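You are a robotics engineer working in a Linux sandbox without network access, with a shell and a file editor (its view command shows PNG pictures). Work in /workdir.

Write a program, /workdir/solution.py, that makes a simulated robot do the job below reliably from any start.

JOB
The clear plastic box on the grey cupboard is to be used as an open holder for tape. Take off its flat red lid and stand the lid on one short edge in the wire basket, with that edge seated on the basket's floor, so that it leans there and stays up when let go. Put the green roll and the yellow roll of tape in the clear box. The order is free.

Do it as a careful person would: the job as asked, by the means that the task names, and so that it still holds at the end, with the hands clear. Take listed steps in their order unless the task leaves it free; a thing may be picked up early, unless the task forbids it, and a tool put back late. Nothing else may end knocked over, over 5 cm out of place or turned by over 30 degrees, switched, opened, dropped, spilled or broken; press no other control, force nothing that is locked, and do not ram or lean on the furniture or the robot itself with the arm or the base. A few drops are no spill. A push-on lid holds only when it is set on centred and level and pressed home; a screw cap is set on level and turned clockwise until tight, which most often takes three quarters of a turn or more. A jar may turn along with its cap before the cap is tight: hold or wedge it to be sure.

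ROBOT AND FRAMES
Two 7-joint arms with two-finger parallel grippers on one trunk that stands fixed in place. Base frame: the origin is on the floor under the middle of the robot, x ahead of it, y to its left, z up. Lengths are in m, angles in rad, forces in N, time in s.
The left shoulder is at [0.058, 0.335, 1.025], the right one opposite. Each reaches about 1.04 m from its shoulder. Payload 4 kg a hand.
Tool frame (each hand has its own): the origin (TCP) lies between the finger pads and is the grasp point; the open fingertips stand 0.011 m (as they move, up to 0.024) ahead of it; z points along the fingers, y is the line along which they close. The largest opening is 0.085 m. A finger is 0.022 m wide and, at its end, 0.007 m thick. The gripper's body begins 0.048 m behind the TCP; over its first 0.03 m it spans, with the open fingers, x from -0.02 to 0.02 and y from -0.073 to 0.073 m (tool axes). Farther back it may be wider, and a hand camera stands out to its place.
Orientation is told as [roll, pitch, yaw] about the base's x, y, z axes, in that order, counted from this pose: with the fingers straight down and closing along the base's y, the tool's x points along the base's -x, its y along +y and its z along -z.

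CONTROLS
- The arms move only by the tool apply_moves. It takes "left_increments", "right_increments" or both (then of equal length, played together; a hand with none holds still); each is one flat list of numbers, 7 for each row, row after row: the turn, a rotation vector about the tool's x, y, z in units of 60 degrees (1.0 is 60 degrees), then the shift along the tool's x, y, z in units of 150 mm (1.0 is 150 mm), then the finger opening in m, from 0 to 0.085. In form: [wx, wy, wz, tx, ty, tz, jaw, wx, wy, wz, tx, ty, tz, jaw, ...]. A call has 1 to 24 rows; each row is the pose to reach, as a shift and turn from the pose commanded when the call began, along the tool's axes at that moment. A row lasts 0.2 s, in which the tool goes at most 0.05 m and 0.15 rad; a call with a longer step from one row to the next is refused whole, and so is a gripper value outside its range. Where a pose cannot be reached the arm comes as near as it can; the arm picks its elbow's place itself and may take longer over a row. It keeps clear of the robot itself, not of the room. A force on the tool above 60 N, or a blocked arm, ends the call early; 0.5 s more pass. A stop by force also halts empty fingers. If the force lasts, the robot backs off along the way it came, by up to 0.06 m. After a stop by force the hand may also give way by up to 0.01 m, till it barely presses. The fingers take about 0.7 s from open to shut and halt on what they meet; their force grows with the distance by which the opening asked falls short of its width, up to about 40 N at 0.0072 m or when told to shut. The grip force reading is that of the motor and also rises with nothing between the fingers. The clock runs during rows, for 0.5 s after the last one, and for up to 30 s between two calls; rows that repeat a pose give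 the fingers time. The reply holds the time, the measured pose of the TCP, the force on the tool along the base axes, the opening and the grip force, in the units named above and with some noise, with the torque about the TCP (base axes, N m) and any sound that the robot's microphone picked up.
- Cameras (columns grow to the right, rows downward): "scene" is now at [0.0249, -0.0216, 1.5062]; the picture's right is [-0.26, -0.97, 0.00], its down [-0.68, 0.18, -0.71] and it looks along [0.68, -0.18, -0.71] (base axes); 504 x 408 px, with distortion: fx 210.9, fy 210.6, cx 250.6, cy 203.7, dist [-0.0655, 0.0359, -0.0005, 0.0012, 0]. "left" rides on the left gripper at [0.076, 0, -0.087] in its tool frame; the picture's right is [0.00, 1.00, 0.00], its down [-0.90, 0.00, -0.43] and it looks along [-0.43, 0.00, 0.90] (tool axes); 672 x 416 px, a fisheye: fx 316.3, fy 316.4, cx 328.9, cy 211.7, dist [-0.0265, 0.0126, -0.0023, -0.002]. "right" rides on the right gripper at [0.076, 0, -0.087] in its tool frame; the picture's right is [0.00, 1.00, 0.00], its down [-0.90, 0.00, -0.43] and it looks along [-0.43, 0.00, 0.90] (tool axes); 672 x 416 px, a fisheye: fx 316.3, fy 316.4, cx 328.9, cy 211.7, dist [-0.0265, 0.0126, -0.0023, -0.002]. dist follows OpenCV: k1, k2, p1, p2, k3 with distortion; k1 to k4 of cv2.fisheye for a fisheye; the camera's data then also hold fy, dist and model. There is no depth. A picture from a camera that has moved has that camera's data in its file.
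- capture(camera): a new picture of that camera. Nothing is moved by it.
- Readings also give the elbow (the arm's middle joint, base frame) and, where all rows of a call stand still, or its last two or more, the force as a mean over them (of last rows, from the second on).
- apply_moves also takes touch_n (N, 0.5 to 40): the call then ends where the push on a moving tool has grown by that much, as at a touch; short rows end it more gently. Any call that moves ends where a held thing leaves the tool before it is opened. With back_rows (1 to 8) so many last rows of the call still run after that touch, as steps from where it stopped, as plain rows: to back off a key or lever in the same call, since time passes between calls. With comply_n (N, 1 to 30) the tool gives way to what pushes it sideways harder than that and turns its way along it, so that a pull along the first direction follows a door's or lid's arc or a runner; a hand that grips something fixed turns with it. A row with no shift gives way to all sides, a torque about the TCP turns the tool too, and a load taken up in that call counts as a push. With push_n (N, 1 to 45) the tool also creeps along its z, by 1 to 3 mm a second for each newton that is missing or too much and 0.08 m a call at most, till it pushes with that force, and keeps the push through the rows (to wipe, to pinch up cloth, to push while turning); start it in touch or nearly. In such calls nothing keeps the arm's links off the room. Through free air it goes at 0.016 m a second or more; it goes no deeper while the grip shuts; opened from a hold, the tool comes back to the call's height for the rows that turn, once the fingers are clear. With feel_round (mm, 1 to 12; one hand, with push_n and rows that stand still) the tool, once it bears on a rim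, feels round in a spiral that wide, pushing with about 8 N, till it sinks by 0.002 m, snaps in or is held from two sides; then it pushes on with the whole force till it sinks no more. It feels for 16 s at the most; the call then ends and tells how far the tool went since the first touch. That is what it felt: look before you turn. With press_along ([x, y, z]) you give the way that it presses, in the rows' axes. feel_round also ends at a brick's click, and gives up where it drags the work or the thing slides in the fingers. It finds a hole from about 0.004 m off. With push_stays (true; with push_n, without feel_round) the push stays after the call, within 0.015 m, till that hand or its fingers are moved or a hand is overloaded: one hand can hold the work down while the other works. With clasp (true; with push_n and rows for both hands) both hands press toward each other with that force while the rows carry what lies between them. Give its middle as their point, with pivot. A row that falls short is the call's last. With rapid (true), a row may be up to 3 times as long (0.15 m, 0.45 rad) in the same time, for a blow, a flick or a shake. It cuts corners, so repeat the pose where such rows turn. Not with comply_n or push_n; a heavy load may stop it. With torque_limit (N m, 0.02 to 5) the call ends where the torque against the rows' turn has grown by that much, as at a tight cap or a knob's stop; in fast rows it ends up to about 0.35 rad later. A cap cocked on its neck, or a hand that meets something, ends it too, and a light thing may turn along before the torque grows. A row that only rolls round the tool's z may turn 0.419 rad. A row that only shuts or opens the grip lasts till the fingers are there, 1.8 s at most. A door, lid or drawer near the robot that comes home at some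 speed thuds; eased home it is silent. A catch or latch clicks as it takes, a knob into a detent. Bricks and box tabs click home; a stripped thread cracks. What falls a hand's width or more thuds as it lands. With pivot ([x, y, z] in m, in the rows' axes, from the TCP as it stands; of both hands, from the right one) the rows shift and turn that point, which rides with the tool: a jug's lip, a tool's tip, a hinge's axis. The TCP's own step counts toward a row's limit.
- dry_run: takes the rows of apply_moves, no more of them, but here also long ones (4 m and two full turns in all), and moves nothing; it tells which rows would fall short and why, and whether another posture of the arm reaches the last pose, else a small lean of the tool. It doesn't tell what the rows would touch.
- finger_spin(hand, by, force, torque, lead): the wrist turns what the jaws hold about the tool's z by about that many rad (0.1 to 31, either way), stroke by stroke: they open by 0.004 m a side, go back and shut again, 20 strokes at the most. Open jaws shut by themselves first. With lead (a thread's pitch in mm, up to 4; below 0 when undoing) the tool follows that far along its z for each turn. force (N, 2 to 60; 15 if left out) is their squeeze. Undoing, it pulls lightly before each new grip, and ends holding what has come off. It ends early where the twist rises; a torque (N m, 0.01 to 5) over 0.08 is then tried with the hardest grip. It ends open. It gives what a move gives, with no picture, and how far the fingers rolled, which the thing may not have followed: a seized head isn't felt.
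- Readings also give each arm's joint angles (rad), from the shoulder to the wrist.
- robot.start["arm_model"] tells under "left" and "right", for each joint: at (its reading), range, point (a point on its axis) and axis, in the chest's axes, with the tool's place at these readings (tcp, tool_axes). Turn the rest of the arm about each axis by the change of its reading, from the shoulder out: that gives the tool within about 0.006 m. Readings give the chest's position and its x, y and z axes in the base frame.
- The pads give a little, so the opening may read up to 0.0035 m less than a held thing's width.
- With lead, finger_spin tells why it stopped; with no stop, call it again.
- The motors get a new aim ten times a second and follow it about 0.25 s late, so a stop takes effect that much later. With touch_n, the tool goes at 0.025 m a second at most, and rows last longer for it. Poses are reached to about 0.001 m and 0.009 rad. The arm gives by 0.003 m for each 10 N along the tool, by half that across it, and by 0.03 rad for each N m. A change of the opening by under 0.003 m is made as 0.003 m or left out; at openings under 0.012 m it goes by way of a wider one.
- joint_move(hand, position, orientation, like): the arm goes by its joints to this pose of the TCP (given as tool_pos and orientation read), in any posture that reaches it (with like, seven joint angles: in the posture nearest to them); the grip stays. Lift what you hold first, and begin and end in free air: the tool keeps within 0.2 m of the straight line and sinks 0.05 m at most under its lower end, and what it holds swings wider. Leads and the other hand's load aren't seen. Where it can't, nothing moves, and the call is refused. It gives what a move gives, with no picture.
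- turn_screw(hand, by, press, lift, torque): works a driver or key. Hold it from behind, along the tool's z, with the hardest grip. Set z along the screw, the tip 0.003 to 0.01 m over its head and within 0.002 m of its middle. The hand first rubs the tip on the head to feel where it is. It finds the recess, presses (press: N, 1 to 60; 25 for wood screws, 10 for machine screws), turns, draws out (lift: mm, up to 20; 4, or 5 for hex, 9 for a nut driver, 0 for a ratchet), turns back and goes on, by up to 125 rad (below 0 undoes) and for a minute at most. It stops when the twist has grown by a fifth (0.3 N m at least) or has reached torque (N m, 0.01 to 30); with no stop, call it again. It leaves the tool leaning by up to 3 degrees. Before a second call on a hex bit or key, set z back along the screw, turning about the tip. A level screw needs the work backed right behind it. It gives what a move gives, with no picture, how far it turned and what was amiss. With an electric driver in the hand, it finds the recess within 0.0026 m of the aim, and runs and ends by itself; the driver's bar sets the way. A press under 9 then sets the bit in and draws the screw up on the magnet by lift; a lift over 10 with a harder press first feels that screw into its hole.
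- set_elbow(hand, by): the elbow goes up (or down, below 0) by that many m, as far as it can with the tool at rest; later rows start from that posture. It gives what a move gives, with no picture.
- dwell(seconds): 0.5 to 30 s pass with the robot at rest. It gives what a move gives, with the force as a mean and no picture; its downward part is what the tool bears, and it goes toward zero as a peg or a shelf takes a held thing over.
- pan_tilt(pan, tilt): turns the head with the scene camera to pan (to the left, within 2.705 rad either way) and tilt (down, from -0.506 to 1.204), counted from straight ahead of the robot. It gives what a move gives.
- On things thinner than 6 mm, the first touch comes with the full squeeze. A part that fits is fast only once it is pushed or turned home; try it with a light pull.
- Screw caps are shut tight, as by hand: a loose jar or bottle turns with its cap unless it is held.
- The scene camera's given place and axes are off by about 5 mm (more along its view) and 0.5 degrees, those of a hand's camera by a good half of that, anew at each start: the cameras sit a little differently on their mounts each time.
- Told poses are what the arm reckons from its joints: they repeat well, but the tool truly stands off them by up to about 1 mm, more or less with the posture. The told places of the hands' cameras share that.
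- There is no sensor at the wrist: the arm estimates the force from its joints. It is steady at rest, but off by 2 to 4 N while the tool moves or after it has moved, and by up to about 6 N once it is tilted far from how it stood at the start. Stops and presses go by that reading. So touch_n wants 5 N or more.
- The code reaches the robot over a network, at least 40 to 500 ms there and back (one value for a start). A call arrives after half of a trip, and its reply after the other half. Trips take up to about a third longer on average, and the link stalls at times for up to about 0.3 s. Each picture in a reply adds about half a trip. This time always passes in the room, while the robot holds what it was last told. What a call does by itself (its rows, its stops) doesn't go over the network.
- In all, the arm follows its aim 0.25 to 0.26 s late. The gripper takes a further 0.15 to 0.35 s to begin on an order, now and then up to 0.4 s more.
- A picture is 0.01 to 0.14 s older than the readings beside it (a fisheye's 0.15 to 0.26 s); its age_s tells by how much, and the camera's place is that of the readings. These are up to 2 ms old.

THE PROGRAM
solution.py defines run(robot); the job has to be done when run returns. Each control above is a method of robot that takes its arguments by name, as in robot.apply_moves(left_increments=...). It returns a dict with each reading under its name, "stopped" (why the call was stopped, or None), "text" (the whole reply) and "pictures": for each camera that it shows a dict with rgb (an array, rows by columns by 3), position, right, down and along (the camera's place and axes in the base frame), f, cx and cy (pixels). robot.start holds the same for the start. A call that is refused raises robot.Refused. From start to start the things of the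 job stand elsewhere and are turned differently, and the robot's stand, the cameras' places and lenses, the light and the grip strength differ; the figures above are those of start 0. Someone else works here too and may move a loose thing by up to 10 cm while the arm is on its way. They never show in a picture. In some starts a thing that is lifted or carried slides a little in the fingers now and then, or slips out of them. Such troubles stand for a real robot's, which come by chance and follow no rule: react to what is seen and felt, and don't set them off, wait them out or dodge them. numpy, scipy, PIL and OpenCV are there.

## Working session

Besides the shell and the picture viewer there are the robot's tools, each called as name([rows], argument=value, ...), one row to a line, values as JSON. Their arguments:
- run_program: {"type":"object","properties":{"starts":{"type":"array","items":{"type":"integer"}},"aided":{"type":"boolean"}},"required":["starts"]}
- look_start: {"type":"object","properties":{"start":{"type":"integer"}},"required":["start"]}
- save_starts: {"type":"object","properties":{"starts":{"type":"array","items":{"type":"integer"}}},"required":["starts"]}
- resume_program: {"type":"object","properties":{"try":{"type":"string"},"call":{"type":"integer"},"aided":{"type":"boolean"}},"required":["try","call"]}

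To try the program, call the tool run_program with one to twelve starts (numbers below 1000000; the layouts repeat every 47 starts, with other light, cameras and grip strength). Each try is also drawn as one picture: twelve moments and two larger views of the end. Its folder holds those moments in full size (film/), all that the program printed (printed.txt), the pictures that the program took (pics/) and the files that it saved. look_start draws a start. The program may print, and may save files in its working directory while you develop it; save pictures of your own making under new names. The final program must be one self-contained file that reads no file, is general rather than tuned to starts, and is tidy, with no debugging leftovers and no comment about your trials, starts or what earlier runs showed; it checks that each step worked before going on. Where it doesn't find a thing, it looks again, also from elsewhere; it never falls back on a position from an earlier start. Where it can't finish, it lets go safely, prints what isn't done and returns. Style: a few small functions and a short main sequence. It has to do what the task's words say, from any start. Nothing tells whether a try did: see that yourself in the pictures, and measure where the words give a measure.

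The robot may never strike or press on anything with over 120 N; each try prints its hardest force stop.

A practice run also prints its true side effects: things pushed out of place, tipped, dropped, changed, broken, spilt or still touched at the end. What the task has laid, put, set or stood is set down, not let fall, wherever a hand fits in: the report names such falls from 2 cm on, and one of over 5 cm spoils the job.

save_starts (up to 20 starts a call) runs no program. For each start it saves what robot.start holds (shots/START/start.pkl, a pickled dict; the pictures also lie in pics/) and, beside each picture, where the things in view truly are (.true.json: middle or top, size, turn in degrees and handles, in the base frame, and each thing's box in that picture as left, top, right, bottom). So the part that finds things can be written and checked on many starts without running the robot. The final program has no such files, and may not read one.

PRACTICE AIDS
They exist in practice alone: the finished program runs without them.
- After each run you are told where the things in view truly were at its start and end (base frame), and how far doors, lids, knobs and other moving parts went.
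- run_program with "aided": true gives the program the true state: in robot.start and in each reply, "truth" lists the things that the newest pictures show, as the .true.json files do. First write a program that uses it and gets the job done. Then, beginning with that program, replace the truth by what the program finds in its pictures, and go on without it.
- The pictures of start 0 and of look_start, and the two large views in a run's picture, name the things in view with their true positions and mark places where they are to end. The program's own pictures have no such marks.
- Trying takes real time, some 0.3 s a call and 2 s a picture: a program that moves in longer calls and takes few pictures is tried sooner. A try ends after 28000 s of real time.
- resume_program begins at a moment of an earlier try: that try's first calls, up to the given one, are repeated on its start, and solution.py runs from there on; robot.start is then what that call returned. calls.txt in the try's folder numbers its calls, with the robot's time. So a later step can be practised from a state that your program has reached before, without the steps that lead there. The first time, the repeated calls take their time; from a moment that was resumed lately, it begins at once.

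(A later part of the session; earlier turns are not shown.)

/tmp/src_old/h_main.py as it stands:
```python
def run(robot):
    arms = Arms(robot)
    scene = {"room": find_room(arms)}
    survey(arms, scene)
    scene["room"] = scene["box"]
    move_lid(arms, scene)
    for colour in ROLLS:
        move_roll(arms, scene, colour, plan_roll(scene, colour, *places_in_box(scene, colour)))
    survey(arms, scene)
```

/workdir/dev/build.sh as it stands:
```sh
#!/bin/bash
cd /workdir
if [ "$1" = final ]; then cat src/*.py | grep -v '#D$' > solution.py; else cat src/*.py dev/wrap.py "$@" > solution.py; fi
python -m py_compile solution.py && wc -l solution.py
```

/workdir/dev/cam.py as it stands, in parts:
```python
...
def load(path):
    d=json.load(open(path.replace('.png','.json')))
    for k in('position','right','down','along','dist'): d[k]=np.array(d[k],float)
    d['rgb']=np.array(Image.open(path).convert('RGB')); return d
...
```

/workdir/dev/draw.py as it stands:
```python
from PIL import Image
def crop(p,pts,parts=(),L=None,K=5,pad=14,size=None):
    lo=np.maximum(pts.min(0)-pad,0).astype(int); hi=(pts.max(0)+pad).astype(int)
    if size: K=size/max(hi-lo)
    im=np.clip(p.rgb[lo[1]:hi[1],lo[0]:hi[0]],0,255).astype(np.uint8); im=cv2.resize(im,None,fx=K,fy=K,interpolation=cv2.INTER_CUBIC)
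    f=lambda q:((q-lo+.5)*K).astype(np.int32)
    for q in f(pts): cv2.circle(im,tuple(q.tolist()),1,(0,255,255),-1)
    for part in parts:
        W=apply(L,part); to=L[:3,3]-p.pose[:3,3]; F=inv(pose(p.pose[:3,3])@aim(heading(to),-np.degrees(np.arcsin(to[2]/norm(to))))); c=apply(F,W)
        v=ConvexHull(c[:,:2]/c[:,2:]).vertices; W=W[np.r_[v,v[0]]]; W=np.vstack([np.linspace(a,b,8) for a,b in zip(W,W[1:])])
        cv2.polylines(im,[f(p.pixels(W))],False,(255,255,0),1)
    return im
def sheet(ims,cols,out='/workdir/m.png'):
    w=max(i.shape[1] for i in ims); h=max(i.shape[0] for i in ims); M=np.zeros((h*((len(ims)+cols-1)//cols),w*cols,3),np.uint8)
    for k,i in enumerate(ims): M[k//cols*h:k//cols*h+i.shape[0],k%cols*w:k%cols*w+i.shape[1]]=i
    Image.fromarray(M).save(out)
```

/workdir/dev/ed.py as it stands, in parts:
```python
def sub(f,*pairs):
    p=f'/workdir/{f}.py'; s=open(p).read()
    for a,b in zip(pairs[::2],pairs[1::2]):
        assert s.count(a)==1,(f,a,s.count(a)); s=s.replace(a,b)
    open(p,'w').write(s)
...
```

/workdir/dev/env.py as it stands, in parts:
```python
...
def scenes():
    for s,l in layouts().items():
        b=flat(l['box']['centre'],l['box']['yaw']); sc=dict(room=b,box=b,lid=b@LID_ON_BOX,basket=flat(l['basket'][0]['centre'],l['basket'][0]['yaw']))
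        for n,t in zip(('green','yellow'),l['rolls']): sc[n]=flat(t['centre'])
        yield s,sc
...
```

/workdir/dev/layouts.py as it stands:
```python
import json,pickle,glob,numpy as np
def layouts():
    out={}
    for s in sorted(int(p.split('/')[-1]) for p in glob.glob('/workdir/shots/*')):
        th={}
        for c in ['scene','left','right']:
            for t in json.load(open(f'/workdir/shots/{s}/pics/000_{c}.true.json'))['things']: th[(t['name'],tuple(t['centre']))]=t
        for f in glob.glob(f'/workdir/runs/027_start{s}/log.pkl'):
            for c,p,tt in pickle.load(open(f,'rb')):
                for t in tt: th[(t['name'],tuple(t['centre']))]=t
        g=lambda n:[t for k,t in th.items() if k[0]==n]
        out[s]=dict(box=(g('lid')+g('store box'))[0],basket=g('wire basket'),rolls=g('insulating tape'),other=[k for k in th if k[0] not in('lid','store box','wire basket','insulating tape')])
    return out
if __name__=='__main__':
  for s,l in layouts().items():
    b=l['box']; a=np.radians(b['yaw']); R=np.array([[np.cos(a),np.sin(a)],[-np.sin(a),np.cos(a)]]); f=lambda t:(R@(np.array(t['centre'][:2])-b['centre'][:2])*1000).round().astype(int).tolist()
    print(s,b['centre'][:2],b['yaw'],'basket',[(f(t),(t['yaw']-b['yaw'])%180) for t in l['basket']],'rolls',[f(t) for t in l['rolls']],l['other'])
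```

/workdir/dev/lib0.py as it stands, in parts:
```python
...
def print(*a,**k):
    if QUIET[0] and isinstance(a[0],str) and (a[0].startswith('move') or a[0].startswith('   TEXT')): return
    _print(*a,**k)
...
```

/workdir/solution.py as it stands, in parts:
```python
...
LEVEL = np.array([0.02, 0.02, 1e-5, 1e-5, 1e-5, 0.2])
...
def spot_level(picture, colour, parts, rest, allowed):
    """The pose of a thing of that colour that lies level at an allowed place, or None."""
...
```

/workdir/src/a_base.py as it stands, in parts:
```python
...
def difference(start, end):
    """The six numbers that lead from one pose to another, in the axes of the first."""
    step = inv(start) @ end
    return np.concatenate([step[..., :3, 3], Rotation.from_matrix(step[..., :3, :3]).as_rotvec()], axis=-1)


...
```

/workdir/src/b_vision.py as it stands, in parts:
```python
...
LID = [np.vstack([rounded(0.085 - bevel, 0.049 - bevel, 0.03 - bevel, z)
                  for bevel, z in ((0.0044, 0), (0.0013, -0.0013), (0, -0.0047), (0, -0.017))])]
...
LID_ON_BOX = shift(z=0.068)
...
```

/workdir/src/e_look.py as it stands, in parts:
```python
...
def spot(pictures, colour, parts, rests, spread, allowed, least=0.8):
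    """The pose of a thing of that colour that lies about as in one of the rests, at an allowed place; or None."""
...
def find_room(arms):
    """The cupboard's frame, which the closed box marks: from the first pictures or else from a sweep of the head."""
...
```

```bash
cd /workdir && cat src/e_look.py src/f_rolls.py
```

```text
# ---------------------------------------------------------------- finding things

# How far a thing's place (m) and turn (rad) may be off a guess.
LEVEL = np.array([0.02, 0.02, 1e-5, 1e-5, 1e-5, 0.2])
IN_HAND = np.array([0.01, 0.01, 0.001, 0.02, 0.02, 0.2])
LOOSE = np.array([0.01, 0.01, 0.01, 0.2, 0.2, 0.2])
ANYHOW = np.array([0.03, 0.03, 0.03, 0.6, 0.6, 0.6])
CUPBOARD = ((-0.345, -0.205, -0.01), (0.63, 0.24, 0.2))
# The places on the cupboard that the left and the right hand look at, first and when something is not found.
SIGHTS = (((0.07, 0.08, 0), (-0.24, 0.08, 0)), ((0.18, 0.16, 0), (-0.12, -0.06, 0)), ((0.04, -0.05, 0), (-0.3, 0.16, 0)))


def look_at(arms, scene, hand, target, distance, liking=None):
    """Brings a hand's camera to the free viewpoint that is liked best; by default a steep one."""
    bearing = heading(target - SHOULDER[hand])
    angles = np.array(list(product(range(-100, 101, 10), range(25, 76, 10))))
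    tools = np.array([pose(target) @ aim(bearing + yaw, pitch, 90) @ shift(z=-distance) @ inv(CAMERA)
                      for yaw, pitch in angles])
    rating = liking(tools @ CAMERA) if liking else -np.abs(angles - [0, 65]) @ [0.004, 0.02]
    free = reaches(hand, tools) & (clearance(tools, hand_balls(OPEN), scene) > 0.04)
    free &= between_hands(tools, OPEN, arms.tool(OTHER[hand]), OPEN) > 0.04
    arms.travel(hand, scene, *cheapest(zip(-rating[free], tools[free]), "there is no free viewpoint"))


def best_fit(fits, least):
    """Of (pose, match) pairs, the pose that matches best, or None if none matches well enough."""
    found, match = max(fits, key=lambda fit: fit[1], default=(None, 0))
    note("fit", traceback.extract_stack()[-2].name, float(match), found is not None and (found[:3, 3], round(heading(found[:, 0]), 1), found[2, :3].round(2)))  #D
    return found if match > least else None


def spot(pictures, colour, parts, rests, spread, allowed, least=0.8):
    """The pose of a thing of that colour that lies about as in one of the rests, at an allowed place; or None."""
    corners, fits = np.vstack(parts), []
    for picture in pictures:
        for outline, rest in product(picture.outlines(colour), rests):
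            ground = picture.on_level(outline, TOP + apply(rest, corners)[:, 2].mean())
            middle, sides, yaw = cv2.minAreaRect(ground[:, :2].astype(np.float32))
            if 0.6 < max(sides) / np.ptp(corners[:, 0]) < 2 and allowed(np.r_[middle, TOP]):
                guess = flat(middle, yaw + 90 * (sides[1] > sides[0])) @ rest
                fits.append(fit_outline([(picture, outline)], parts, guess, spread))
    return best_fit(fits, least)


def follow(pictures, colour, parts, guess, spread):
    """The pose of a thing of that colour near a guess, or None."""
    views, size = [], np.ptp(np.vstack(parts))
    for picture in pictures:
        to = guess[:3, 3] - picture.pose[:3, 3]
        views += [(picture, outline) for outline in picture.outlines(colour)
                  if np.median(norm(np.cross(picture.rays(outline), to), axis=1)) < 0.8 * size]
    return best_fit([fit_outline(views, parts, guess, spread)], 0.6)


def box_under(lid):
    """The pose of the box that a lid sits on, with its y toward the robot."""
    return flat(lid[:3, 3], heading(lid[:, 0]) + 180 * (lid[:2, 1] @ lid[:2, 3] > 0))


def find_room(arms):
    """The cupboard's frame, which the closed box marks: from the first pictures or else from a sweep of the head."""
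    pictures = map(Picture, arms.robot.start["pictures"].values())
    for pan in (0, 0.8, -0.8, None):
        lid = spot_level(pictures, "red", LID, LID_ON_BOX, lambda place: norm(place[:2]) < 1.2)
        if lid is not None:
            return box_under(lid)
        require(pan is not None, "the box with the red lid is nowhere to be seen")
        for hand in HANDS:
            arms.rest(hand, {"room": turn("z", np.degrees(pan)) @ shift(0.8)})
        arms.call("pan_tilt", pan=pan, tilt=0.75)
        pictures = [arms.picture("scene")]


def is_closed(scene):
    return abs(scene["lid"][2, 3] - TOP - LID_ON_BOX[2, 3]) < 0.005 and scene["lid"][2, 2] > 0.995


def is_standing(scene):
    if "lid" not in scene or "basket" not in scene:
        return False
    foot = min(apply(inv(scene["basket"]) @ scene["lid"], [[0.085, 0, 0], [-0.085, 0, 0]]), key=lambda end: end[2])
    return abs(scene["lid"][2, 0]) > 0.85 and inside(((-0.057, -0.034, 0), (0.057, 0.034, 0.028)), foot)


def is_stored(scene, colour):
    return colour in scene and "box" in scene and inside(
        ((-0.07, -0.035, 0), (0.07, 0.035, 0.045)), apply(inv(scene["box"]) @ scene[colour], [0, 0, 0.0095]))


def spot_anyhow(pictures, room, colour, parts, rests, poses):
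    """Looks on the cupboard for a thing that lies level in one of its rests, or else from any of the poses."""
    def allowed(place):
        return inside(CUPBOARD, apply(inv(room), place), 0.02)

    found = spot(pictures, colour, parts, rests, LEVEL, allowed)
    if found is not None:
        return found
    found = spot(pictures, colour, parts, poses, ANYHOW, allowed, 0.5)
    return found if found is None else follow(pictures, colour, parts, found, ANYHOW)


def spot_all(pictures, scene):
    """The poses of the job's things in the pictures; None for those that are not found."""
    room, found = scene["room"], {}
    for colour in ROLLS:
        poses = [shift(z=0.03) @ turn("x", angle) for angle in (0, 60, -60)]
        roll = spot_anyhow(pictures, room, colour, ROLL, [np.eye(4)], poses)
        found[colour] = roll if roll is None or roll[2, 2] > 0 else roll @ shift(z=0.019) @ FLIP
    lid = follow(pictures, "red", LID, scene["lid"], LOOSE) if is_standing(scene) else None
    if lid is not None and is_standing({**scene, "lid": lid}):
        basket = scene["basket"]
    else:
        poses = [shift(z=0.045) @ turn("yx", *angles) for angles in product((25, -25), (20, -20, 160, 200))]
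        lid = spot_anyhow(pictures, room, "red", LID, [LID_ON_BOX, shift(z=0.027), FLIP], poses)
        basket = best_fit([fit_basket(pictures[0], basket_guess(pictures[0], room))], 1.2)
    closed = lid is not None and is_closed({"lid": lid})
    box = box_under(lid) if closed else best_fit([fit_rim(pictures, scene.get("box", room))], 0.45)
    return {**found, "lid": lid, "basket": basket, "box": box}


def survey(arms, scene):
    """Looks over the cupboard with both hands, from other places too if need be, and brings the scene up to date."""
    missing = {"lid", "box", "basket", *ROLLS}
    for sights in SIGHTS:
        for hand, sight in zip(HANDS[::-1], sights[::-1]):
            look_at(arms, scene, hand, apply(scene["room"], sight), 0.38)
        for name, found in spot_all([arms.picture(hand) for hand in HANDS], scene).items():
            if found is not None and name in missing:
                scene[name] = found
                missing.remove(name)
        note_scene(scene, missing)  #D
        if not missing:
            return
    raise Failed("not found: " + ", ".join(sorted(missing)))


# ---------------------------------------------------------------- the rolls

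ROLL_BALLS = np.array([[0.0215 * np.cos(a), 0.0215 * np.sin(a), 0.0095, 0.0095] for a in np.arange(8) * np.pi / 4])
HOVER = shift(z=0.08)
SPINS = np.array([turn("z", yaw) for yaw in range(0, 360, 10)])


def roll_grips():
    """Grips on a roll, by its wall or across it: the tool's pose, the opening before, the width and a cost."""
    for tilt in range(0, 65, 8):
        lean = np.radians(tilt)
        height = 0.003 + 0.011 * np.sin(lean)
        ahead = (0.011 / np.cos(lean) - 0.011 * np.cos(lean) + (0.019 - height) * np.tan(lean)) / 2
        kinds = [(ahead, side * 0.0213, 0.038, 0.019) for side in (1, -1) if tilt < 35] + [(0.004, 0, OPEN, 0.062)]
        for x, y, opening, width in kinds:
            yield shift(x, y, height) @ aim(0, 90 - tilt) @ shift(z=-tip(width)), opening, width, 2 * lean ** 2


def room_for(hand, tools, jaw, scene, *ignored):
    """The clearance of poses that are approached from above; -1 for those out of reach."""
    room = np.full(len(tools), -1.0)
    bearing = heading(tools[:, :3, 3].mean(axis=0) - SHOULDER[hand])
    able = (norm(to_wrist(hand, tools), axis=1) < REACH) & (tools[:, :3, 0] @ turn("z", bearing)[:3, 0] > -0.3)
    if able.any():
        able[able] = reaches(hand, tools[able]) & reaches(hand, shift(z=0.06) @ tools[able])
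        room[able] = np.minimum(*(clearance(shift(z=z) @ tools[able], hand_balls(jaw), scene, *ignored)
                                  for z in (0, 0.05)))
    return room


def roll_plans(scene, colour, goals, costs):
    """Ways to take a roll to one of the goals: cost, hand, grip, opening, width and the two tool poses."""
    goals, costs = (goals[:, None] @ SPINS).reshape(-1, 4, 4), np.repeat(costs, len(SPINS))
    for hand, (grip, opening, width, cost) in product(HANDS, roll_grips()):
        picks, places = scene[colour] @ SPINS @ grip, goals @ grip
        at_pick = np.minimum(room_for(hand, picks, opening, scene, colour), 0.007)
        if at_pick.max() > 0.002 and len(places):
            at_place = np.minimum(room_for(hand, places, width + 0.01, scene, colour), 0.006)
            pick = (200 * at_pick - norm(to_wrist(hand, picks), axis=1)).argmax()
            total = np.where(at_place > 0, cost + costs - 200 * (at_place + at_pick[pick]), np.inf)
            if at_place.max() > 0:
                yield total.min(), hand, grip, opening, width, picks[pick], places[total.argmin()]


def plans_to_store(scene, colour):
    """Plans that set a roll, level or leaning, with its lowest edge on the box's floor; the far end is filled first."""
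    leans = [turn("xy", across, along) for across, along in product(range(-16, 17, 8), range(-24, 25, 6))]
    goals = np.array([scene["box"] @ shift(x, 0, 0.004 + 0.031 * norm(lean[:2, 2])) @ lean
                      for x in (0.036, -0.036) for lean in leans])
    goals = goals[clearance(goals, ROLL_BALLS, scene, colour, "box", "lid") > -0.003]
    costs = 30 * (goals[:, 2, 3] - TOP) - 10 * apply(inv(scene["box"]), goals[:, :3, 3])[:, 0]
    return roll_plans(scene, colour, goals, costs)


def plans_to_set_aside(scene, colour):
    """Plans that put a roll on a free place of the cupboard where it is out of the way and easy to reach."""
    goals = np.array([scene["room"] @ shift(x, y) for x in np.arange(-0.29, -0.03, 0.04) for y in (-0.14, 0.14, 0.18)])
    goals = goals[[not blocks_hold({**scene, colour: goal}, colour, 0.02) for goal in goals]]
    free = clearance(goals, ROLL_BALLS, scene, "room")
    costs = norm(goals[:, :3, 3] - scene[colour][:3, 3], axis=1) - 10 * np.minimum(free, 0.08)
    return roll_plans(scene, colour, goals[free > 0.02], costs[free > 0.02])


def pick_roll(arms, scene, colour, hand, opening, width, pick):
    """From above the roll: looks at it once more, goes down and grips it."""
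    roll = follow([arms.picture(hand)], colour, ROLL, scene[colour], LEVEL)
    require(roll is not None and near(roll, scene[colour], 0.01), f"the {colour} roll is no longer there")
    pick = shift(*roll[:3, 3] - scene[colour][:3, 3]) @ pick
    arms.grip(hand, opening)
    arms.move(hand, shift(z=0.05) @ pick, pick, step=0.005, touch_n=10)
    require(abs(arms.grip(hand, 0) - width) < 0.006, f"the fingers missed the {colour} roll")
    del scene[colour]


def move_roll(arms, scene, colour, plans):
    hand, grip, opening, width, pick, place = cheapest(plans, f"the {colour} roll is out of reach")
    note("roll plan", colour, hand, width, pick[2, 2], place[2, 2], (inv(scene["box"]) @ place @ inv(grip))[:3, 2:].T.ravel())  #D
    load, into_box = placed(ROLL_BALLS, inv(grip)), is_stored({**scene, colour: place @ inv(grip)}, colour)
    arms.rest(OTHER[hand], scene)
    arms.travel(hand, scene, lifted(hand, HOVER @ pick, 0), pick, HOVER @ pick, HOVER @ place, place)
    pick_roll(arms, scene, colour, hand, opening, width, pick)
    arms.carry(hand, scene, load, lifted(hand, HOVER @ place, 0), place)
    if into_box and not box_is_there(arms, scene, hand):
        place = pick
        arms.carry(hand, scene, load, lifted(hand, HOVER @ place, 0), place)
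    require(abs(arms.width(hand) - width) < 0.006, f"the {colour} roll slipped")
    arms.feel(hand, shift(z=0.06) @ place, place, step=0.005, touch_n=8)
    arms.grip(hand, width + 0.003, width + 0.012)
    scene[colour] = arms.tool(hand) @ inv(grip)
    arms.move(hand, shift(z=0.06) @ place, lifted(hand, HOVER @ place, 0), step=0.01)
    arms.rise(hand)
    arms.grip(hand, OPEN)


def box_is_there(arms, scene, hand):
    """Whether the open box still stands where it stood, as the hand over it sees it, or else the other hand."""
    for camera in (hand, OTHER[hand]):
        if camera != hand:
            look_at(arms, scene, camera, scene["box"][:3, 3], 0.35)
        box = best_fit([fit_rim([arms.picture(camera)], scene["box"])], 0.3)
        if camera != hand:
            arms.rest(camera, scene)
        if box is not None and near(box, scene["box"], 0.008, 5):
            return True
    return False
```

```bash
cd /workdir && cat src/g_lid.py src/h_main.py
```

```text
# ---------------------------------------------------------------- the lid

LID_BALLS = np.array([[x, y, -0.012, 0.018] for x in (-0.072, -0.036, 0, 0.036, 0.072) for y in (-0.032, 0, 0.032)])
BASKET_BALLS = np.array([[0.028, 0, 0.015, 0.045], [-0.028, 0, 0.015, 0.045],
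                         [0, 0.018, 0.048, 0.018], [0, -0.018, 0.048, 0.018]])
# The hand comes down behind the box's end and slides in under the lid, which is wider than the fingers open.
HOLD = np.array([shift(x, 0, z) @ aim(0, 20) for x, z in ((-0.105, 0.1), (-0.105, 0.04), (-0.052, 0.022))])
NEARER = shift(-0.03)
# The lower fingertip ends up under the box's flange, so after the pull the lid is tipped up and drawn forward.
PEEL = np.array([shift(0, y, z) @ aim(-90, pitch, -90) @ shift(z=-tip(0.017)) for y, z, pitch in (
    (0.075, -0.0085, 0), (0.042, -0.0085, 0), (0.042, -0.006, -14), (0.056, -0.006, -14), (0.056, 0.015, -10))])
LID_GRIPS = [shift(0.05, side * 0.021, -0.0085) @ aim(-side * (90 + angle), 0, roll) @ shift(z=-tip(0.017))
             for side in (1, -1) for angle in (0, 15, 30, 45) for roll in (90, -90)]
MEETINGS = np.array([shift(x, y, z) @ turn("zy", yaw, roll) for x, y, z, yaw, roll in product(
    (-0.28, -0.2, -0.12, -0.04), (0.04, 0.1, 0.16, 0.3), (0.15, 0.22), range(0, 360, 15), range(0, 360, 45))])

# The handle halves the basket, so the lid's foot goes into one half and turns to its diagonal on the way down.
# Each stage: the middle of the foot in the basket's frame (mm), then yaw, lean and tilt in the lid's own plane.
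# The stages: over the basket, over its rim, inside it, seated, and pressed on.
WAY_IN = np.array([[40.4, -12.4, 75, -113, 9, -10.5], [40.4, -12.4, 40, -113, 9, -10.5],
                   [40.3, -10.2, 29, -116, 9, -10.5], [38, -13.5, 20.5, -121, 9, -10.5], [38, -13.5, 16, -121, 9, -10.5]])
MIRRORED = WAY_IN * [1, -1, 1, -1, 1, -1] + [0, 0, 0, 180, 0, 0]
UPRIGHT = pose((0, 0, 0.085), np.array([[0, 1, 0], [0, 0, 1], [1, 0, 0]]))
WAYS_IN = [np.array([half @ shift(*row[:3] / 1000) @ turn("zxy", *row[3:]) @ UPRIGHT for row in rows])
           for half in (np.eye(4), HALF_TURN) for rows in (WAY_IN, MIRRORED)]


def blocks_hold(scene, colour, margin=0.006):
    holds = scene["box"] @ np.vstack([HOLD, NEARER @ HOLD])
    return clearance(holds, hand_balls(OPEN), {colour: scene[colour]}).min() < margin


def plans_to_open(scene):
    """The least lift of the closed box by the right hand at which the left one can peel the lid off: cost, lift."""
    holds = scene["box"] @ HOLD
    if reaches("right", holds).all() and clearance(holds, hand_balls(OPEN), scene, "lid", "box", *ROLLS).min() > 0.004:
        for height in np.arange(0.03, 0.12, 0.005):
            peel = shift(z=height) @ scene["box"] @ LID_ON_BOX @ PEEL
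            if reaches("left", peel).all() and clearance(peel, hand_balls(0.03), scene, "lid", "box").min() > 0.01:
                return [(height + strain("right", holds).max() + strain("left", peel).max(), shift(z=height))]
    return []


def place_for_box(scene, home):
    """Where the opened box is set down: a little nearer if it is so far off that a hand hardly gets into it."""
    nearer = scene["box"] @ NEARER
    far = min(norm(scene["box"][:2, 3] - SHOULDER[hand][:2]) for hand in HANDS) > 0.8
    free = clearance(nearer @ HOLD, hand_balls(OPEN), scene, "lid", "box").min() > 0.004
    return nearer if far and free and near(nearer, home, 0.04) else scene["box"]


def check_held(arms, hand):
    require(0.012 < arms.width(hand) < 0.024, "the lid is not between the fingers")


def gauge(arms, hand, grip, pictures, spread=IN_HAND):
    """The pose of the held lid as the pictures show it."""
    check_held(arms, hand)
    lid = follow(pictures, "red", LID, arms.tool(hand) @ inv(grip), spread)
    require(lid is not None, "the lid is not seen in the hand")
    note("gauge", (difference(arms.tool(hand) @ inv(grip), lid) * [1e3, 1e3, 1e3, 57.3, 57.3, 57.3]).round(1))  #D
    return lid


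def peel_off(arms, scene, lid):
    """The left hand pinches the lid's long edge and pulls it up, a little farther each time, until it is free."""
    arms.grip("left", 0.03)
    arms.travel("left", scene, *lid @ PEEL)
    arms.move("left", lid @ PEEL[1], step=0.005)
    arms.grip("left", 0)
    for pull in (0.022, 0.034, 0.048):
        check_held(arms, "left")
        arms.feel("left", shift(z=pull) @ lid @ PEEL[1], step=0.003)
        popped = "pop" in arms.readings.get("heard", "")
        arms.feel("left", shift(z=0.002) @ lid @ PEEL[1], step=0.003)
        if popped:
            break
    require(not arms.feel("left", *lid @ PEEL[2:], step=0.003, touch_n=12), "the lid does not come off")
    check_held(arms, "left")


def take_off_lid(arms, scene, place):
    """The right hand holds the box a little above the cupboard while the left one peels the lid off."""
    lift, = cheapest(plans_to_open(scene), "the box is out of reach")
    arms.travel("right", scene, *scene["box"] @ HOLD)
    lid = follow([arms.picture(hand) for hand in HANDS], "red", LID, scene["box"] @ LID_ON_BOX, LEVEL)
    require(lid is not None and near(box_under(lid), scene["box"], 0.008, 4), "the box is no longer there")
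    holds = box_under(lid) @ HOLD
    arms.move("right", *holds[1:], step=0.005, touch_n=15)
    require(0.07 < arms.grip("right", 0) < 0.083, "the fingers missed the box")
    arms.move("right", lift @ holds[2], step=0.01)
    lid = follow([arms.picture("left")], "red", LID, lift @ lid, IN_HAND)
    require(lid is not None and near(lid @ inv(LID_ON_BOX) @ HOLD[2], arms.tool("right"), 0.01, 5), "the box slipped")
    peel_off(arms, scene, lid)
    scene["box"] = box_under(lid) @ inv(scene["box"]) @ place
    holds = scene["box"] @ inv(box_under(lid)) @ holds
    arms.feel("right", shift(z=0.004) @ holds[2], step=0.005, touch_n=15)
    arms.feel("right", holds[2], step=0.002, touch_n=8)
    arms.grip("right", OPEN)
    arms.move("right", *holds[1::-1], step=0.012)
    del scene["lid"]
    return "left", PEEL[1]


def plans_to_stand(scene, holder="left", held=None):
    """Ways to stand the lid in the basket: cost, hand, grip and the lid's way in. Each handover adds to the cost."""
    for hand, grip, way in product(HANDS, LID_GRIPS, WAYS_IN):
        tools = scene["basket"] @ way @ grip
        tools = np.array([*tools, tools[-1] @ BACK])
        if norm(to_wrist(hand, tools), axis=1).max() < REACH and reaches(hand, tools).all():
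            room = clearance(tools, hand_balls(0.06), scene, "lid").min()
            beside = clearance(scene["basket"] @ way[-1:], LID_BALLS, scene, "lid", "basket", "room")[0]
            handovers = 1 if hand != holder else 0 if grip is held else 2
            cost = strain(hand, tools).max() - 40 * min(room, 0.03) - 40 * min(beside, 0.015) - 0.5 * tools[-1, 2, 0]
            if room > 0.008:
                yield cost + (-3, 0, 0.6)[handovers], hand, grip, way


def meetings(scene, giver, now, grip, wanted):
    """For each wanted grip of the other hand, the cheapest handover: cost, lid's pose, giver's grip, taker's grip."""
    taker, balls, lids = OTHER[giver], hand_balls(0.045), scene["room"] @ MEETINGS
    lids = lids[reaches(giver, lids @ grip) & reaches(giver, lids @ grip @ BACK)]
    lids = lids[np.minimum(clearance(lids @ grip, balls, scene), clearance(lids, LID_BALLS, scene)) > 0.02]
    ways = difference(now, lids @ grip)
    costs = 2 * norm(ways[:, :3], axis=1) + norm(ways[:, 3:], axis=1) + strain(giver, lids @ grip)
    costs += ~inside(CUPBOARD, apply(inv(scene["room"]), lids[:, :3, 3]) * [1, 1, 0.5], -0.07)
    for new, twist in product(wanted, (np.eye(4), HALF_TURN)):
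        apart, tools = between_hands([twist @ new], 0.045, grip, 0.045)[0], lids @ twist @ new
        able = (apart > 0.012) & reaches(taker, tools) & reaches(taker, tools @ BACK)
        able[able] = np.minimum(clearance(tools[able], balls, scene), clearance(tools[able] @ BACK, balls, scene)) > 0.02
        if able.any():
            total = np.where(able, costs + strain(taker, tools) - 40 * min(apart, 0.02), np.inf)
            yield total.min(), lids[total.argmin()] @ twist, twist @ grip, new


def plans_to_hand_over(scene, giver, now, grip, hand, wanted):
    """Next handovers on the way to that hand and grip; a hand changes its own grip by way of the other one."""
    if giver != hand:
        return meetings(scene, giver, now, grip, [wanted])
    return [(cost + 0.7 * back[0], lid, old, new) for cost, lid, old, new in meetings(scene, giver, now, grip, LID_GRIPS)
            for back in meetings(scene, OTHER[giver], lid @ new, new, [wanted])]


def hand_over(arms, scene, giver, plans, later):
    """Passes the lid to the other hand, which is to take it through the later poses. Returns that hand and its grip."""
    taker, (lid, grip, new) = OTHER[giver], cheapest(plans, "the lid cannot change hands")
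    note("handover", apply(inv(scene["room"]), lid[:3, 3]), lid[:3, 0], lid[:3, 2], between_hands([new], 0.045, grip, 0.045))  #D
    ready = lid @ new @ BACK
    arms.travel(taker, scene, lifted(taker, ready, OVER_ALL), ready, lid @ new, *(stage @ new for stage in later))
    arms.carry(giver, scene, placed(LID_BALLS, inv(grip)), lid @ grip)
    lid = gauge(arms, giver, grip, [arms.picture(hand) for hand in HANDS], LOOSE)
    arms.grip(taker, 0.045)
    arms.move(taker, lid @ new @ BACK)
    arms.move(taker, lid @ new, step=0.012)
    arms.grip(taker, 0)
    check_held(arms, taker)
    arms.grip(giver, 0.045)
    arms.move(giver, arms.tool(giver) @ BACK, step=0.02)
    arms.grip(giver, OPEN)
    arms.rest(giver, scene)
    return taker, new


def sight_basket(arms, scene, hand, grip, way):
    """Holds the lid over the basket and looks at both. Returns the true grip, or None if the basket has been moved."""
    load, lids = placed(LID_BALLS, inv(grip)), scene["basket"] @ way
    arms.carry(hand, scene, load, lifted(hand, lids[0] @ grip, TOP + 0.105, load), *lids @ grip)
    across = np.cross([0, 0, 1], lids[0, :3, 3] - SHOULDER[hand]) * SENSE[hand][0]
    look_at(arms, {**scene, "lid": arms.tool(hand) @ inv(grip)}, OTHER[hand], lids[-1, :3, 3], 0.3,
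            lambda views: np.abs(views[:, :3, 2] @ lids[-1, :3, 2]) - views[:, 2, 2] - 2 * (views[:, :3, 2] @ across > 0))
    pictures, before = [arms.picture(OTHER[hand]), arms.picture(hand)], scene["basket"]
    lid = gauge(arms, hand, grip, pictures)
    places = (before[:3, 3], basket_guess(pictures[0], scene["room"]))
    basket = best_fit([fit_basket(pictures[0], place) for place in places], 1.2)
    require(basket is not None, "the basket is not seen")
    scene["basket"] = basket @ turn("z", 180 * (basket[:, 0] @ before[:, 0] < 0))
    return inv(lid) @ arms.tool(hand) if near(scene["basket"], before, 0.008, 5) else None


def stand_lid(arms, scene, hand, grip, way):
    """Seats the lid in the basket and opens the fingers around it. If it does not stay up, it is lifted out again."""
    def look():
        return [arms.picture(camera, placed(BASKET_BALLS, scene["basket"])) for camera in HANDS]

    tools = scene["basket"] @ way @ grip
    if not arms.feel(hand, *tools[:3], step=0.003, touch_n=8):
        arms.feel(hand, *tools[3:], step=0.0008, touch_n=5)
    seated = gauge(arms, hand, grip, look())
    in_basket("felt", scene["basket"], arms.tool(hand) @ inv(grip))  #D
    in_basket("seen", scene["basket"], seated)  #D
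    if seated[2, 3] < TOP + way[3, 2, 3] + 0.0025 and near(seated, scene["basket"] @ way[3], 0.007, 4):
        arms.grip(hand, 0.021, 0.028, 0.038, 0.05, 0.06)
        lid = follow(look(), "red", LID, seated, LOOSE)
        in_basket("open", scene["basket"], lid)  #D
        if lid is not None and near(lid, seated, 0.009, 6.5):
            scene["lid"] = lid
            arms.move(hand, arms.tool(hand) @ BACK, step=0.008)
            arms.grip(hand, OPEN)
            return True
        arms.grip(hand, 0.04, 0.025, 0)
    arms.feel(hand, shift(z=0.008) @ arms.tool(hand), tools[0], step=0.005)
    return False


def place_lid(arms, scene, holder, grip):
    """Takes the held lid to the basket, changing hands as needed."""
    for _ in range(8):
        hand, wanted, way = cheapest(plans_to_stand(scene, holder, grip), "the basket is out of reach")
        if hand != holder or wanted is not grip:
            plans = plans_to_hand_over(scene, holder, arms.tool(holder), grip, hand, wanted)
            holder, grip = hand_over(arms, scene, holder, plans, scene["basket"] @ way if hand != holder else [])
            continue
        true_grip = sight_basket(arms, scene, hand, grip, way)
        if true_grip is not None and stand_lid(arms, scene, hand, true_grip, way):
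            return
        arms.rest(OTHER[hand], scene)
    raise Failed("the lid does not stay up")


# ---------------------------------------------------------------- bringing things into reach

SHOVES = [turn("z", way) @ shift(far) @ turn("z", yaw - way) for far, way, yaw in product(
    (0, 0.018, 0.035), range(0, 360, 45), range(-21, 22, 7)) if far or not way]


def handle_grips():
    """Ways to pinch the bar of the basket's handle: the tool's poses on the way there."""
    for along, yaw, pitch in product((0.012, -0.012), range(0, 360, 10), (25, 32, 40, 50)):
        axes = aim(yaw, pitch)
        roll = np.degrees(np.arctan(axes[1, 1] / (axes[1, 0] + 1e-9)))
        grip = shift(0, along, 0.0585) @ aim(yaw, pitch, roll) @ shift(z=0.012 - tip(0.003))
        yield np.array([grip @ BACK, grip])


def plans_to_shove(scene, name, home, then):
    """Small slides of a thing, near its home, after which there are plans: cost, name, hand, way, opening, goal."""
    ways, opening, size = ([HOLD], OPEN, 1) if name == "box" else (handle_grips(), 0.022, 0.72)
    others = {key: scene[key] for key in scene if key != name and (name, key) != ("box", "lid")}
    body = placed(LID_BALLS * [size, size, 0, 1], shift(z=0.02))

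    def free(hand, tools):
        return reaches(hand, tools).all() and clearance(tools, hand_balls(opening), others).min() > 0.004

    takes = [(hand, way) for hand, way in product(HANDS, ways) if free(hand, scene[name] @ way)]
    for goal in (scene[name] @ shove for shove in SHOVES if takes):
        if near(goal, home, 0.038, 23) and clearance(goal[None], body, others)[0] > 0:
            costs = [plan[0] for plan in then({**others, name: goal, "lid": goal @ LID_ON_BOX} if name == "box" else {**scene, name: goal})]
            effort = norm(difference(home, goal) * [10, 10, 0, 0, 0, 1])
            for hand, way in takes if costs else []:
                if free(hand, goal @ way):
                    yield min(costs) + effort + strain(hand, scene[name] @ way).max(), name, hand, way, opening, goal


def shove(arms, scene, homes, then):
    """Slides and turns the basket, or else the box, a little so that a step that had no plans gets some."""
    for name in ("basket", "box"):
        plans = list(plans_to_shove(scene, name, homes.get(name, scene[name]), then))
        if plans:
            break
    name, hand, way, opening, goal = cheapest(plans, "the next thing to take is out of reach")
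    note("shove", name, hand, difference(scene[name], goal) * [1e3, 1e3, 1e3, 57.3, 57.3, 57.3])  #D
    homes.setdefault(name, scene[name])
    tools = scene[name] @ way
    arms.rest(OTHER[hand], scene)
    arms.grip(hand, opening)
    arms.travel(hand, scene, *tools, *goal @ way[::-1])
    arms.move(hand, *tools[1:], step=0.005, touch_n=10)
    require(opening - 0.021 < arms.grip(hand, 0) < opening - 0.002, f"the fingers missed the {name}")
    arms.move(hand, shift(z=0.002) @ tools[-1], shift(z=0.002) @ goal @ way[-1], goal @ way[-1], step=0.005, touch_n=15)
    scene[name] = goal
    arms.grip(hand, opening)
    arms.move(hand, *goal @ way[-2::-1], step=0.012)
    arms.rise(hand)
    arms.grip(hand, OPEN)


# ---------------------------------------------------------------- the job

def undone(scene):
    """The parts of the job that the scene does not show as done."""
    rolls = [f"the {colour} roll is not in the box" for colour in ROLLS if not is_stored(scene, colour)]
    return rolls if is_standing(scene) else ["the lid is not standing in the basket", *rolls]


def set_aside(arms, scene, homes, colour):
    if any(plans_to_set_aside(scene, colour)):
        move_roll(arms, scene, colour, plans_to_set_aside(scene, colour))
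    else:
        shove(arms, scene, homes, lambda moved: plans_to_set_aside(moved, colour))


def open_box(arms, scene, homes):
    """Takes the lid to the basket, or does one thing that has to come before that."""
    for colour in ROLLS:
        if blocks_hold(scene, colour):
            return set_aside(arms, scene, homes, colour)
    for plans in (plans_to_open, plans_to_stand):
        if not any(plans(scene)):
            return shove(arms, scene, homes, plans)
    box = place_for_box(scene, homes.get("box", scene["box"]))
    way = cheapest(plans_to_stand(scene), "the basket is out of reach")[-1]
    for colour in ROLLS:
        if not any(plans_to_store({**scene, "box": box, "lid": scene["basket"] @ way[-1]}, colour)):
            return set_aside(arms, scene, homes, colour)
    return place_lid(arms, scene, *take_off_lid(arms, scene, box))


def next_step(arms, scene, homes):
    if is_standing(scene):
        colour = next(colour for colour in ROLLS if not is_stored(scene, colour))
        move_roll(arms, scene, colour, list(plans_to_store(scene, colour)) or plans_to_set_aside(scene, colour))
    elif is_closed(scene):
        open_box(arms, scene, homes)
    else:
        raise Failed("the lid has fallen")


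def run(robot):
    arms, scene, homes, troubles = Arms(robot), {}, {}, []
    for _ in range(20):
        try:
            if not scene:
                scene["room"] = find_room(arms)
                survey(arms, scene)
                if near(scene["room"], scene["box"], 0.03, 8):
                    scene["room"] = scene["box"]
            else:
                survey(arms, scene)
            if not undone(scene):
                break
            next_step(arms, scene, homes)
        except Failed as trouble:
            print("Trouble:", trouble)
            note("TROUBLE", trouble)  #D
            troubles.append(str(trouble))
            for hand in HANDS:
                arms.let_go(hand)
            if troubles.count(str(trouble)) > 1:
                break
    print("Not done: " + "; ".join(undone(scene)) if undone(scene) else "The job is done.")
```

```bash
cd /workdir && cat dev/wrap.py dev/env.py dev/ed.py dev/tr.sh dev/t2.py
```

```text
# ======== dev wrapper
import traceback, pickle, time
np.set_printoptions(suppress=True,linewidth=250,precision=4)
_LOG=open('trace.txt','w'); _PICS=[]; TEST={}
def note(*a): print('#',*[round(float(x),3) if isinstance(x,float) else x for x in a],file=_LOG,flush=True)
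def in_basket(tag,basket,lid):
    if lid is None: return note(tag,None)
    L=inv(basket)@lid@inv(UPRIGHT); x=np.r_[L[:3,3]*1e3,Rotation.from_matrix(L[:3,:3]).as_euler('ZXY',degrees=True)]
    if x[0]<0: x=x*[-1,-1,1,1,1,1]+[0,0,0,180,0,0]
    x[3]=(x[3]+180)%360-180
    if x[3]>-90: x=x*[1,-1,1,-1,1,-1]+[0,0,0,-180,0,0]
    note('INBASKET',tag,x.round(1))
def note_scene(scene,missing):
    r=inv(scene['room']); note('SCENE',' '.join(f"{k}{((r@v)[:3,3]*1e3).round().astype(int).tolist()}y{heading((r@v)[:,0]):.0f}z{v[2,2]:.2f}" for k,v in scene.items() if k!='room'),'missing',missing or '')
class _Proxy:
    def __init__(s,r): s.r=r; s.start=r.start; s.Refused=r.Refused; s.n=0; s.last={}
    def __getattr__(s,name):
        def f(**k):
            s.n+=1; st=traceback.extract_stack(); where='>'.join(x.name for x in st[:-1] if x.filename==st[-1].filename and x.name not in('run','call','<listcomp>','<genexpr>'))
            try: r=getattr(s.r,name)(**k)
            except s.r.Refused as e: print(s.n,name,where,'REFUSED',e,file=_LOG,flush=True); raise
            h=k.get('hand') or k.get('camera') or ('left' if 'left_increments' in k else 'right' if 'right_increments' in k else None)
            o=f"{s.n} t{r.get('t')} {where} {h}"
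            if name=='dry_run': o+=' '+r['text']
            elif name=='capture': _PICS.append((s.n,h,r['pictures'][h],r.get('truth'))); o+=f' PIC{len(_PICS)}'
            elif h: o+=f" p{r[h+'_tool_pos']} F{r[h+'_wrist_force']} w{r[h+'_grip_width']} g{r[h+'_gripper_force']} q{np.round(r[h+'_joint angles'],1).tolist()}".replace(', ',',')
            if 'like' in k and np.abs(np.array(k['like'])-r[h+'_joint angles']).max()>0.5: o+=f" UNLIKE{np.round(k['like'],1).tolist()}"
            if r.get('stopped'): o+=' STOP '+str(r['stopped'])[:160]
            x={a:b for a,b in r.items() if a not in s.start and a not in('truth','taken') and 'mean force' not in a and 'joints allow' not in a and name!='dry_run'}
            if x: o+=' X'+str(x)[:200]
            if name!='dwell' or x: print(o,file=_LOG,flush=True)
            for t in r.get('truth') or []:
                if t['name'] in('lid','store box','wire basket','insulating tape'):
                    v=f"{t['centre']} y{t['yaw']} t{t['tilt']} {t['foot_top_z']}"; L=s.last.setdefault(t['name'],[])
                    w=np.r_[np.array(t['centre'])*1e3,t['yaw']*('tape' not in t['name']),t['tilt']]
                    if all(np.abs(w-o).max()>1.5 for o in L[-3 if 'tape' in t['name'] else -1:]) or (name=='capture' and t['name'] in TEST.get('always',())): print('     =',t['name'],v,file=_LOG,flush=True); L.append(w)
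            if r.get('truth'): TEST['truth']={t['name']:t for t in r['truth']}
            return {a:b for a,b in r.items() if a!='truth'}
        return f
_run=run
def run(robot):
    try: _setup(robot); _run(_Proxy(robot))
    except Exception as e:
        traceback.print_exc(file=_LOG); _LOG.flush(); print('EXC',repr(e)[:200])
    finally: pickle.dump(_PICS,open('pics.pkl','wb')); note('cpu',time.process_time())
def _setup(robot): pickle.dump(dict(robot.start),open('start.pkl','wb'))
def resumed(robot,**jaw):
    a=Arms.__new__(Arms); a.robot=robot; a.readings=robot.start; a.jaw={h:jaw.get(h,OPEN) for h in HANDS}; a.mount={}; a.call('dwell',seconds=0.5); return a
def brief(arms):
    t=TEST['truth']; return ' | '.join(f"{t[k]['centre']} t{t[k]['tilt']} {t[k]['foot_top_z']}" for k in('lid','store box'))+f" FL{arms.readings['left_wrist_force']} FR{arms.readings['right_wrist_force']} w{arms.width('left')}"
import sys,time,glob,pickle; sys.path.insert(0,'/workdir/dev')
import traceback
def note(*a): pass
note_scene=note
exec(''.join(open(f).read() for f in sorted(glob.glob('/workdir/src/*.py'))))
np.set_printoptions(suppress=True,linewidth=200,precision=3)
from layouts import layouts
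def scenes():
    for s,l in layouts().items():
        b=flat(l['box']['centre'],l['box']['yaw']); sc=dict(room=b,box=b,lid=b@LID_ON_BOX,basket=flat(l['basket'][0]['centre'],l['basket'][0]['yaw']))
        for n,t in zip(('green','yellow'),l['rolls']): sc[n]=flat(t['centre'])
        yield s,sc
exec(open('/workdir/dev/draw.py').read())
def pics(run):
    s=int(run.split('start')[1]); out=[]
    st=pickle.load(open((glob.glob(f'/workdir/shots/{s}/start.pkl')+[f'/workdir/runs/{run}/start.pkl'])[0],'rb'))
    class R: start=st
    a=Arms(R)
    for n,h,d,t in pickle.load(open(f'/workdir/runs/{run}/pics.pkl','rb')):
        p=Picture(d); p.tool=p.pose@inv(CAMERA); p.screens=placed(hand_balls(OPEN),p.tool); p.pose=p.pose@a.mount.get(h,np.eye(4)); p.truth={x['name']:x for x in t or []}; p.all=t; p.hand=h; p.n=n; p.raw=d['rgb']; out.append(p)
    return [None]+out
def sub(f,*pairs):
    p=f'/workdir/{f}.py'; s=open(p).read()
    for a,b in zip(pairs[::2],pairs[1::2]):
        assert s.count(a)==1,(f,a,s.count(a)); s=s.replace(a,b)
    open(p,'w').write(s)
def block(f,start,end,new):
    p=f'/workdir/{f}.py'; s=open(p).read(); a=s.index(start); b=s.index(end,a+1) if end else len(s); open(p,'w').write(s[:a]+new+s[b:])
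#!/bin/bash
sed 's/move_lid>//; s/>move>feel/>mv/; s/np.float64//g; s/array//g' /workdir/runs/$1/trace.txt | cut -c1-${2:-190}
exec(open('/workdir/dev/env.py').read())
LOG=[]
def move_roll(arms,scene,colour,plans):
    plans=list(plans); hand,grip,opening,width,pick,place=cheapest(plans,f'{colour} out of reach'); g=place@inv(grip); scene[colour]=flat(g[:3,3])
    LOG.append(f"{'store' if is_stored(scene,colour) else 'ASIDE'}:{colour[0]}/{hand[0]}{'W' if width>.03 else ''}/{min(p[0] for p in plans):.1f}/t{np.degrees(np.arccos(min(g[2,2],1))):.0f}")
def shove(arms,scene,homes,then):
    for name in("basket","box"):
        plans=list(plans_to_shove(scene,name,homes.get(name,scene[name]),then))
        if plans: break
    name,hand,way,opening,goal=cheapest(plans,f'no shove for {then.__name__}'); homes.setdefault(name,scene[name]); d=difference(scene[name],goal); LOG.append(f"SHOVE:{name}/{hand[0]}/{norm(d[:3])*1e3:.0f}/{d[5]*57.3:.0f}"); scene[name]=goal; scene['lid']=scene['box']@LID_ON_BOX
def take_off_lid(arms,scene,place):
    lift,=cheapest(plans_to_open(scene),'open'); LOG.append(f'lift{lift[2,3]*1e3:.0f}'+'N'*(place is not scene['box'])); del scene['lid']; scene['box']=place; return 'left',PEEL[1]
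def place_lid(arms,scene,holder,grip):
    now=shift(z=.05)@scene['box']@LID_ON_BOX@grip
    for _ in range(5):
        hand,wanted,way=cheapest(plans_to_stand(scene,holder,grip),'stand')
        if hand==holder and wanted is grip: break
        lid,old,grip=cheapest(plans_to_hand_over(scene,holder,now,grip,hand,wanted),'handover'); holder=OTHER[holder]; now=lid@grip; LOG.append('ho'+str((apply(inv(scene['room']),lid[:3,3])*100).round().astype(int).tolist()).replace(' ',''))
    scene['lid']=scene['basket']@way[3]; LOG.append('stand/'+hand[0])
def play(s,sc):
    LOG.clear(); homes={}; t=time.time()
    try:
        for _ in range(9):
            if not undone(sc): break
            next_step(None,sc,homes)
        else: LOG.append('LOOP')
    except Failed as e: LOG.append(f'FAILED {e}')
    return f"{s} {time.time()-t:.0f}s "+' '.join(LOG)
if __name__=='__main__':
    for s,sc in scenes():
        if len(sys.argv)<2 or str(s) in sys.argv: print(play(s,sc),flush=True)
```

```bash
cd /workdir && python - <<'E'
exec(open('dev/ed.py').read())
sub('src/e_look','lid = spot_level(pictures, "red", LID, LID_ON_BOX, lambda place: norm(place[:2]) < 1.2)','lid = spot(pictures, "red", LID, [LID_ON_BOX], LEVEL, lambda place: norm(place[:2]) < 1.2, 0.55)')
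E
cat > dev/t6.py <<'E'
exec(open('/workdir/dev/env.py').read())
def note(*a): M.append(round(a[2],2))
for s,sc in scenes():
    st=pickle.load(open(f'/workdir/shots/{s}/start.pkl','rb'))
    class R: start=st
    class A: robot=R
    M=[]; t=time.time()
    try:
        r=find_room(A); d=difference(sc['box'],r); print(s,(d[:2]*1e3).round(0),round(d[5]*57.3,1),M,round(time.time()-t,1),end=' | ')
    except Exception as e: print(s,'ERR',repr(e)[:60],M,end=' | ')
E
python dev/t6.py; dev/build.sh
```

```text
0 [10. -2.] 0.9 [1.0] 0.2 | 1 [3. 3.] -0.1 [1.0] 0.3 | 2 [ 19. -16.] -0.2 [1.0] 0.2 | 3 [ 4. -6.] 1.3 [1.0] 0.3 | 4 [ 19. -14.] -0.5 [1.0] 0.2 | 5 [-8.  2.] -0.6 [1.0] 0.3 | 6 [-2.  4.] -0.5 [0.93] 0.2 | 7 [-5. -2.] 0.6 [1.0] 0.3 | 8 [11. -3.] 0.8 [1.0] 0.3 | 9 [ 18. -22.] 0.5 [1.0] 0.3 | 10 [-7.  7.] 1.0 [1.0] 0.3 | 11 [-6. 13.] 0.6 [0.98] 0.3 | 12 [14. -5.] -0.1 [1.0] 0.3 | 13 [-19.   7.] -0.2 [1.0] 0.3 | 14 [-2.  2.] -0.8 [1.0] 0.3 | 15 [5. 5.] 0.3 [1.0] 0.2 | 16 [  8. -14.] 0.4 [1.0] 0.2 | 17 [ 7. -5.] -0.2 [1.0] 0.2 | 18 [6. 3.] -0.0 [1.0] 0.2 | 19 [ 15. -17.] 0.8 [1.0] 0.2 | 20 [15. -6.] 1.0 [1.0] 0.3 | 21 [1. 5.] 0.6 [1.0] 0.2 | 22 [2. 7.] 0.1 [1.0] 0.2 | 23 [ 5. 15.] -0.5 [1.0] 0.2 | 24 [  7. -21.] -0.2 [1.0] 0.2 | 25 [2. 4.] 0.5 [1.0] 0.2 | 26 [ 9. -1.] -0.3 [1.0] 0.2 | 27 [4. 4.] 0.6 [1.0] 0.3 | 28 [-5.  7.] -0.6 [1.0] 0.2 | 29 [ 5. -3.] -0.0 [1.0] 0.3 | 30 [17. -2.] 0.2 [1.0] 0.2 | 31 [ 5. -9.] 1.0 [1.0] 0.2 | 32 [6. 1.] 0.8 [1.0] 0.3 | 33 [-4.  4.] -0.0 [1.0] 0.3 | 1199 solution.py
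```

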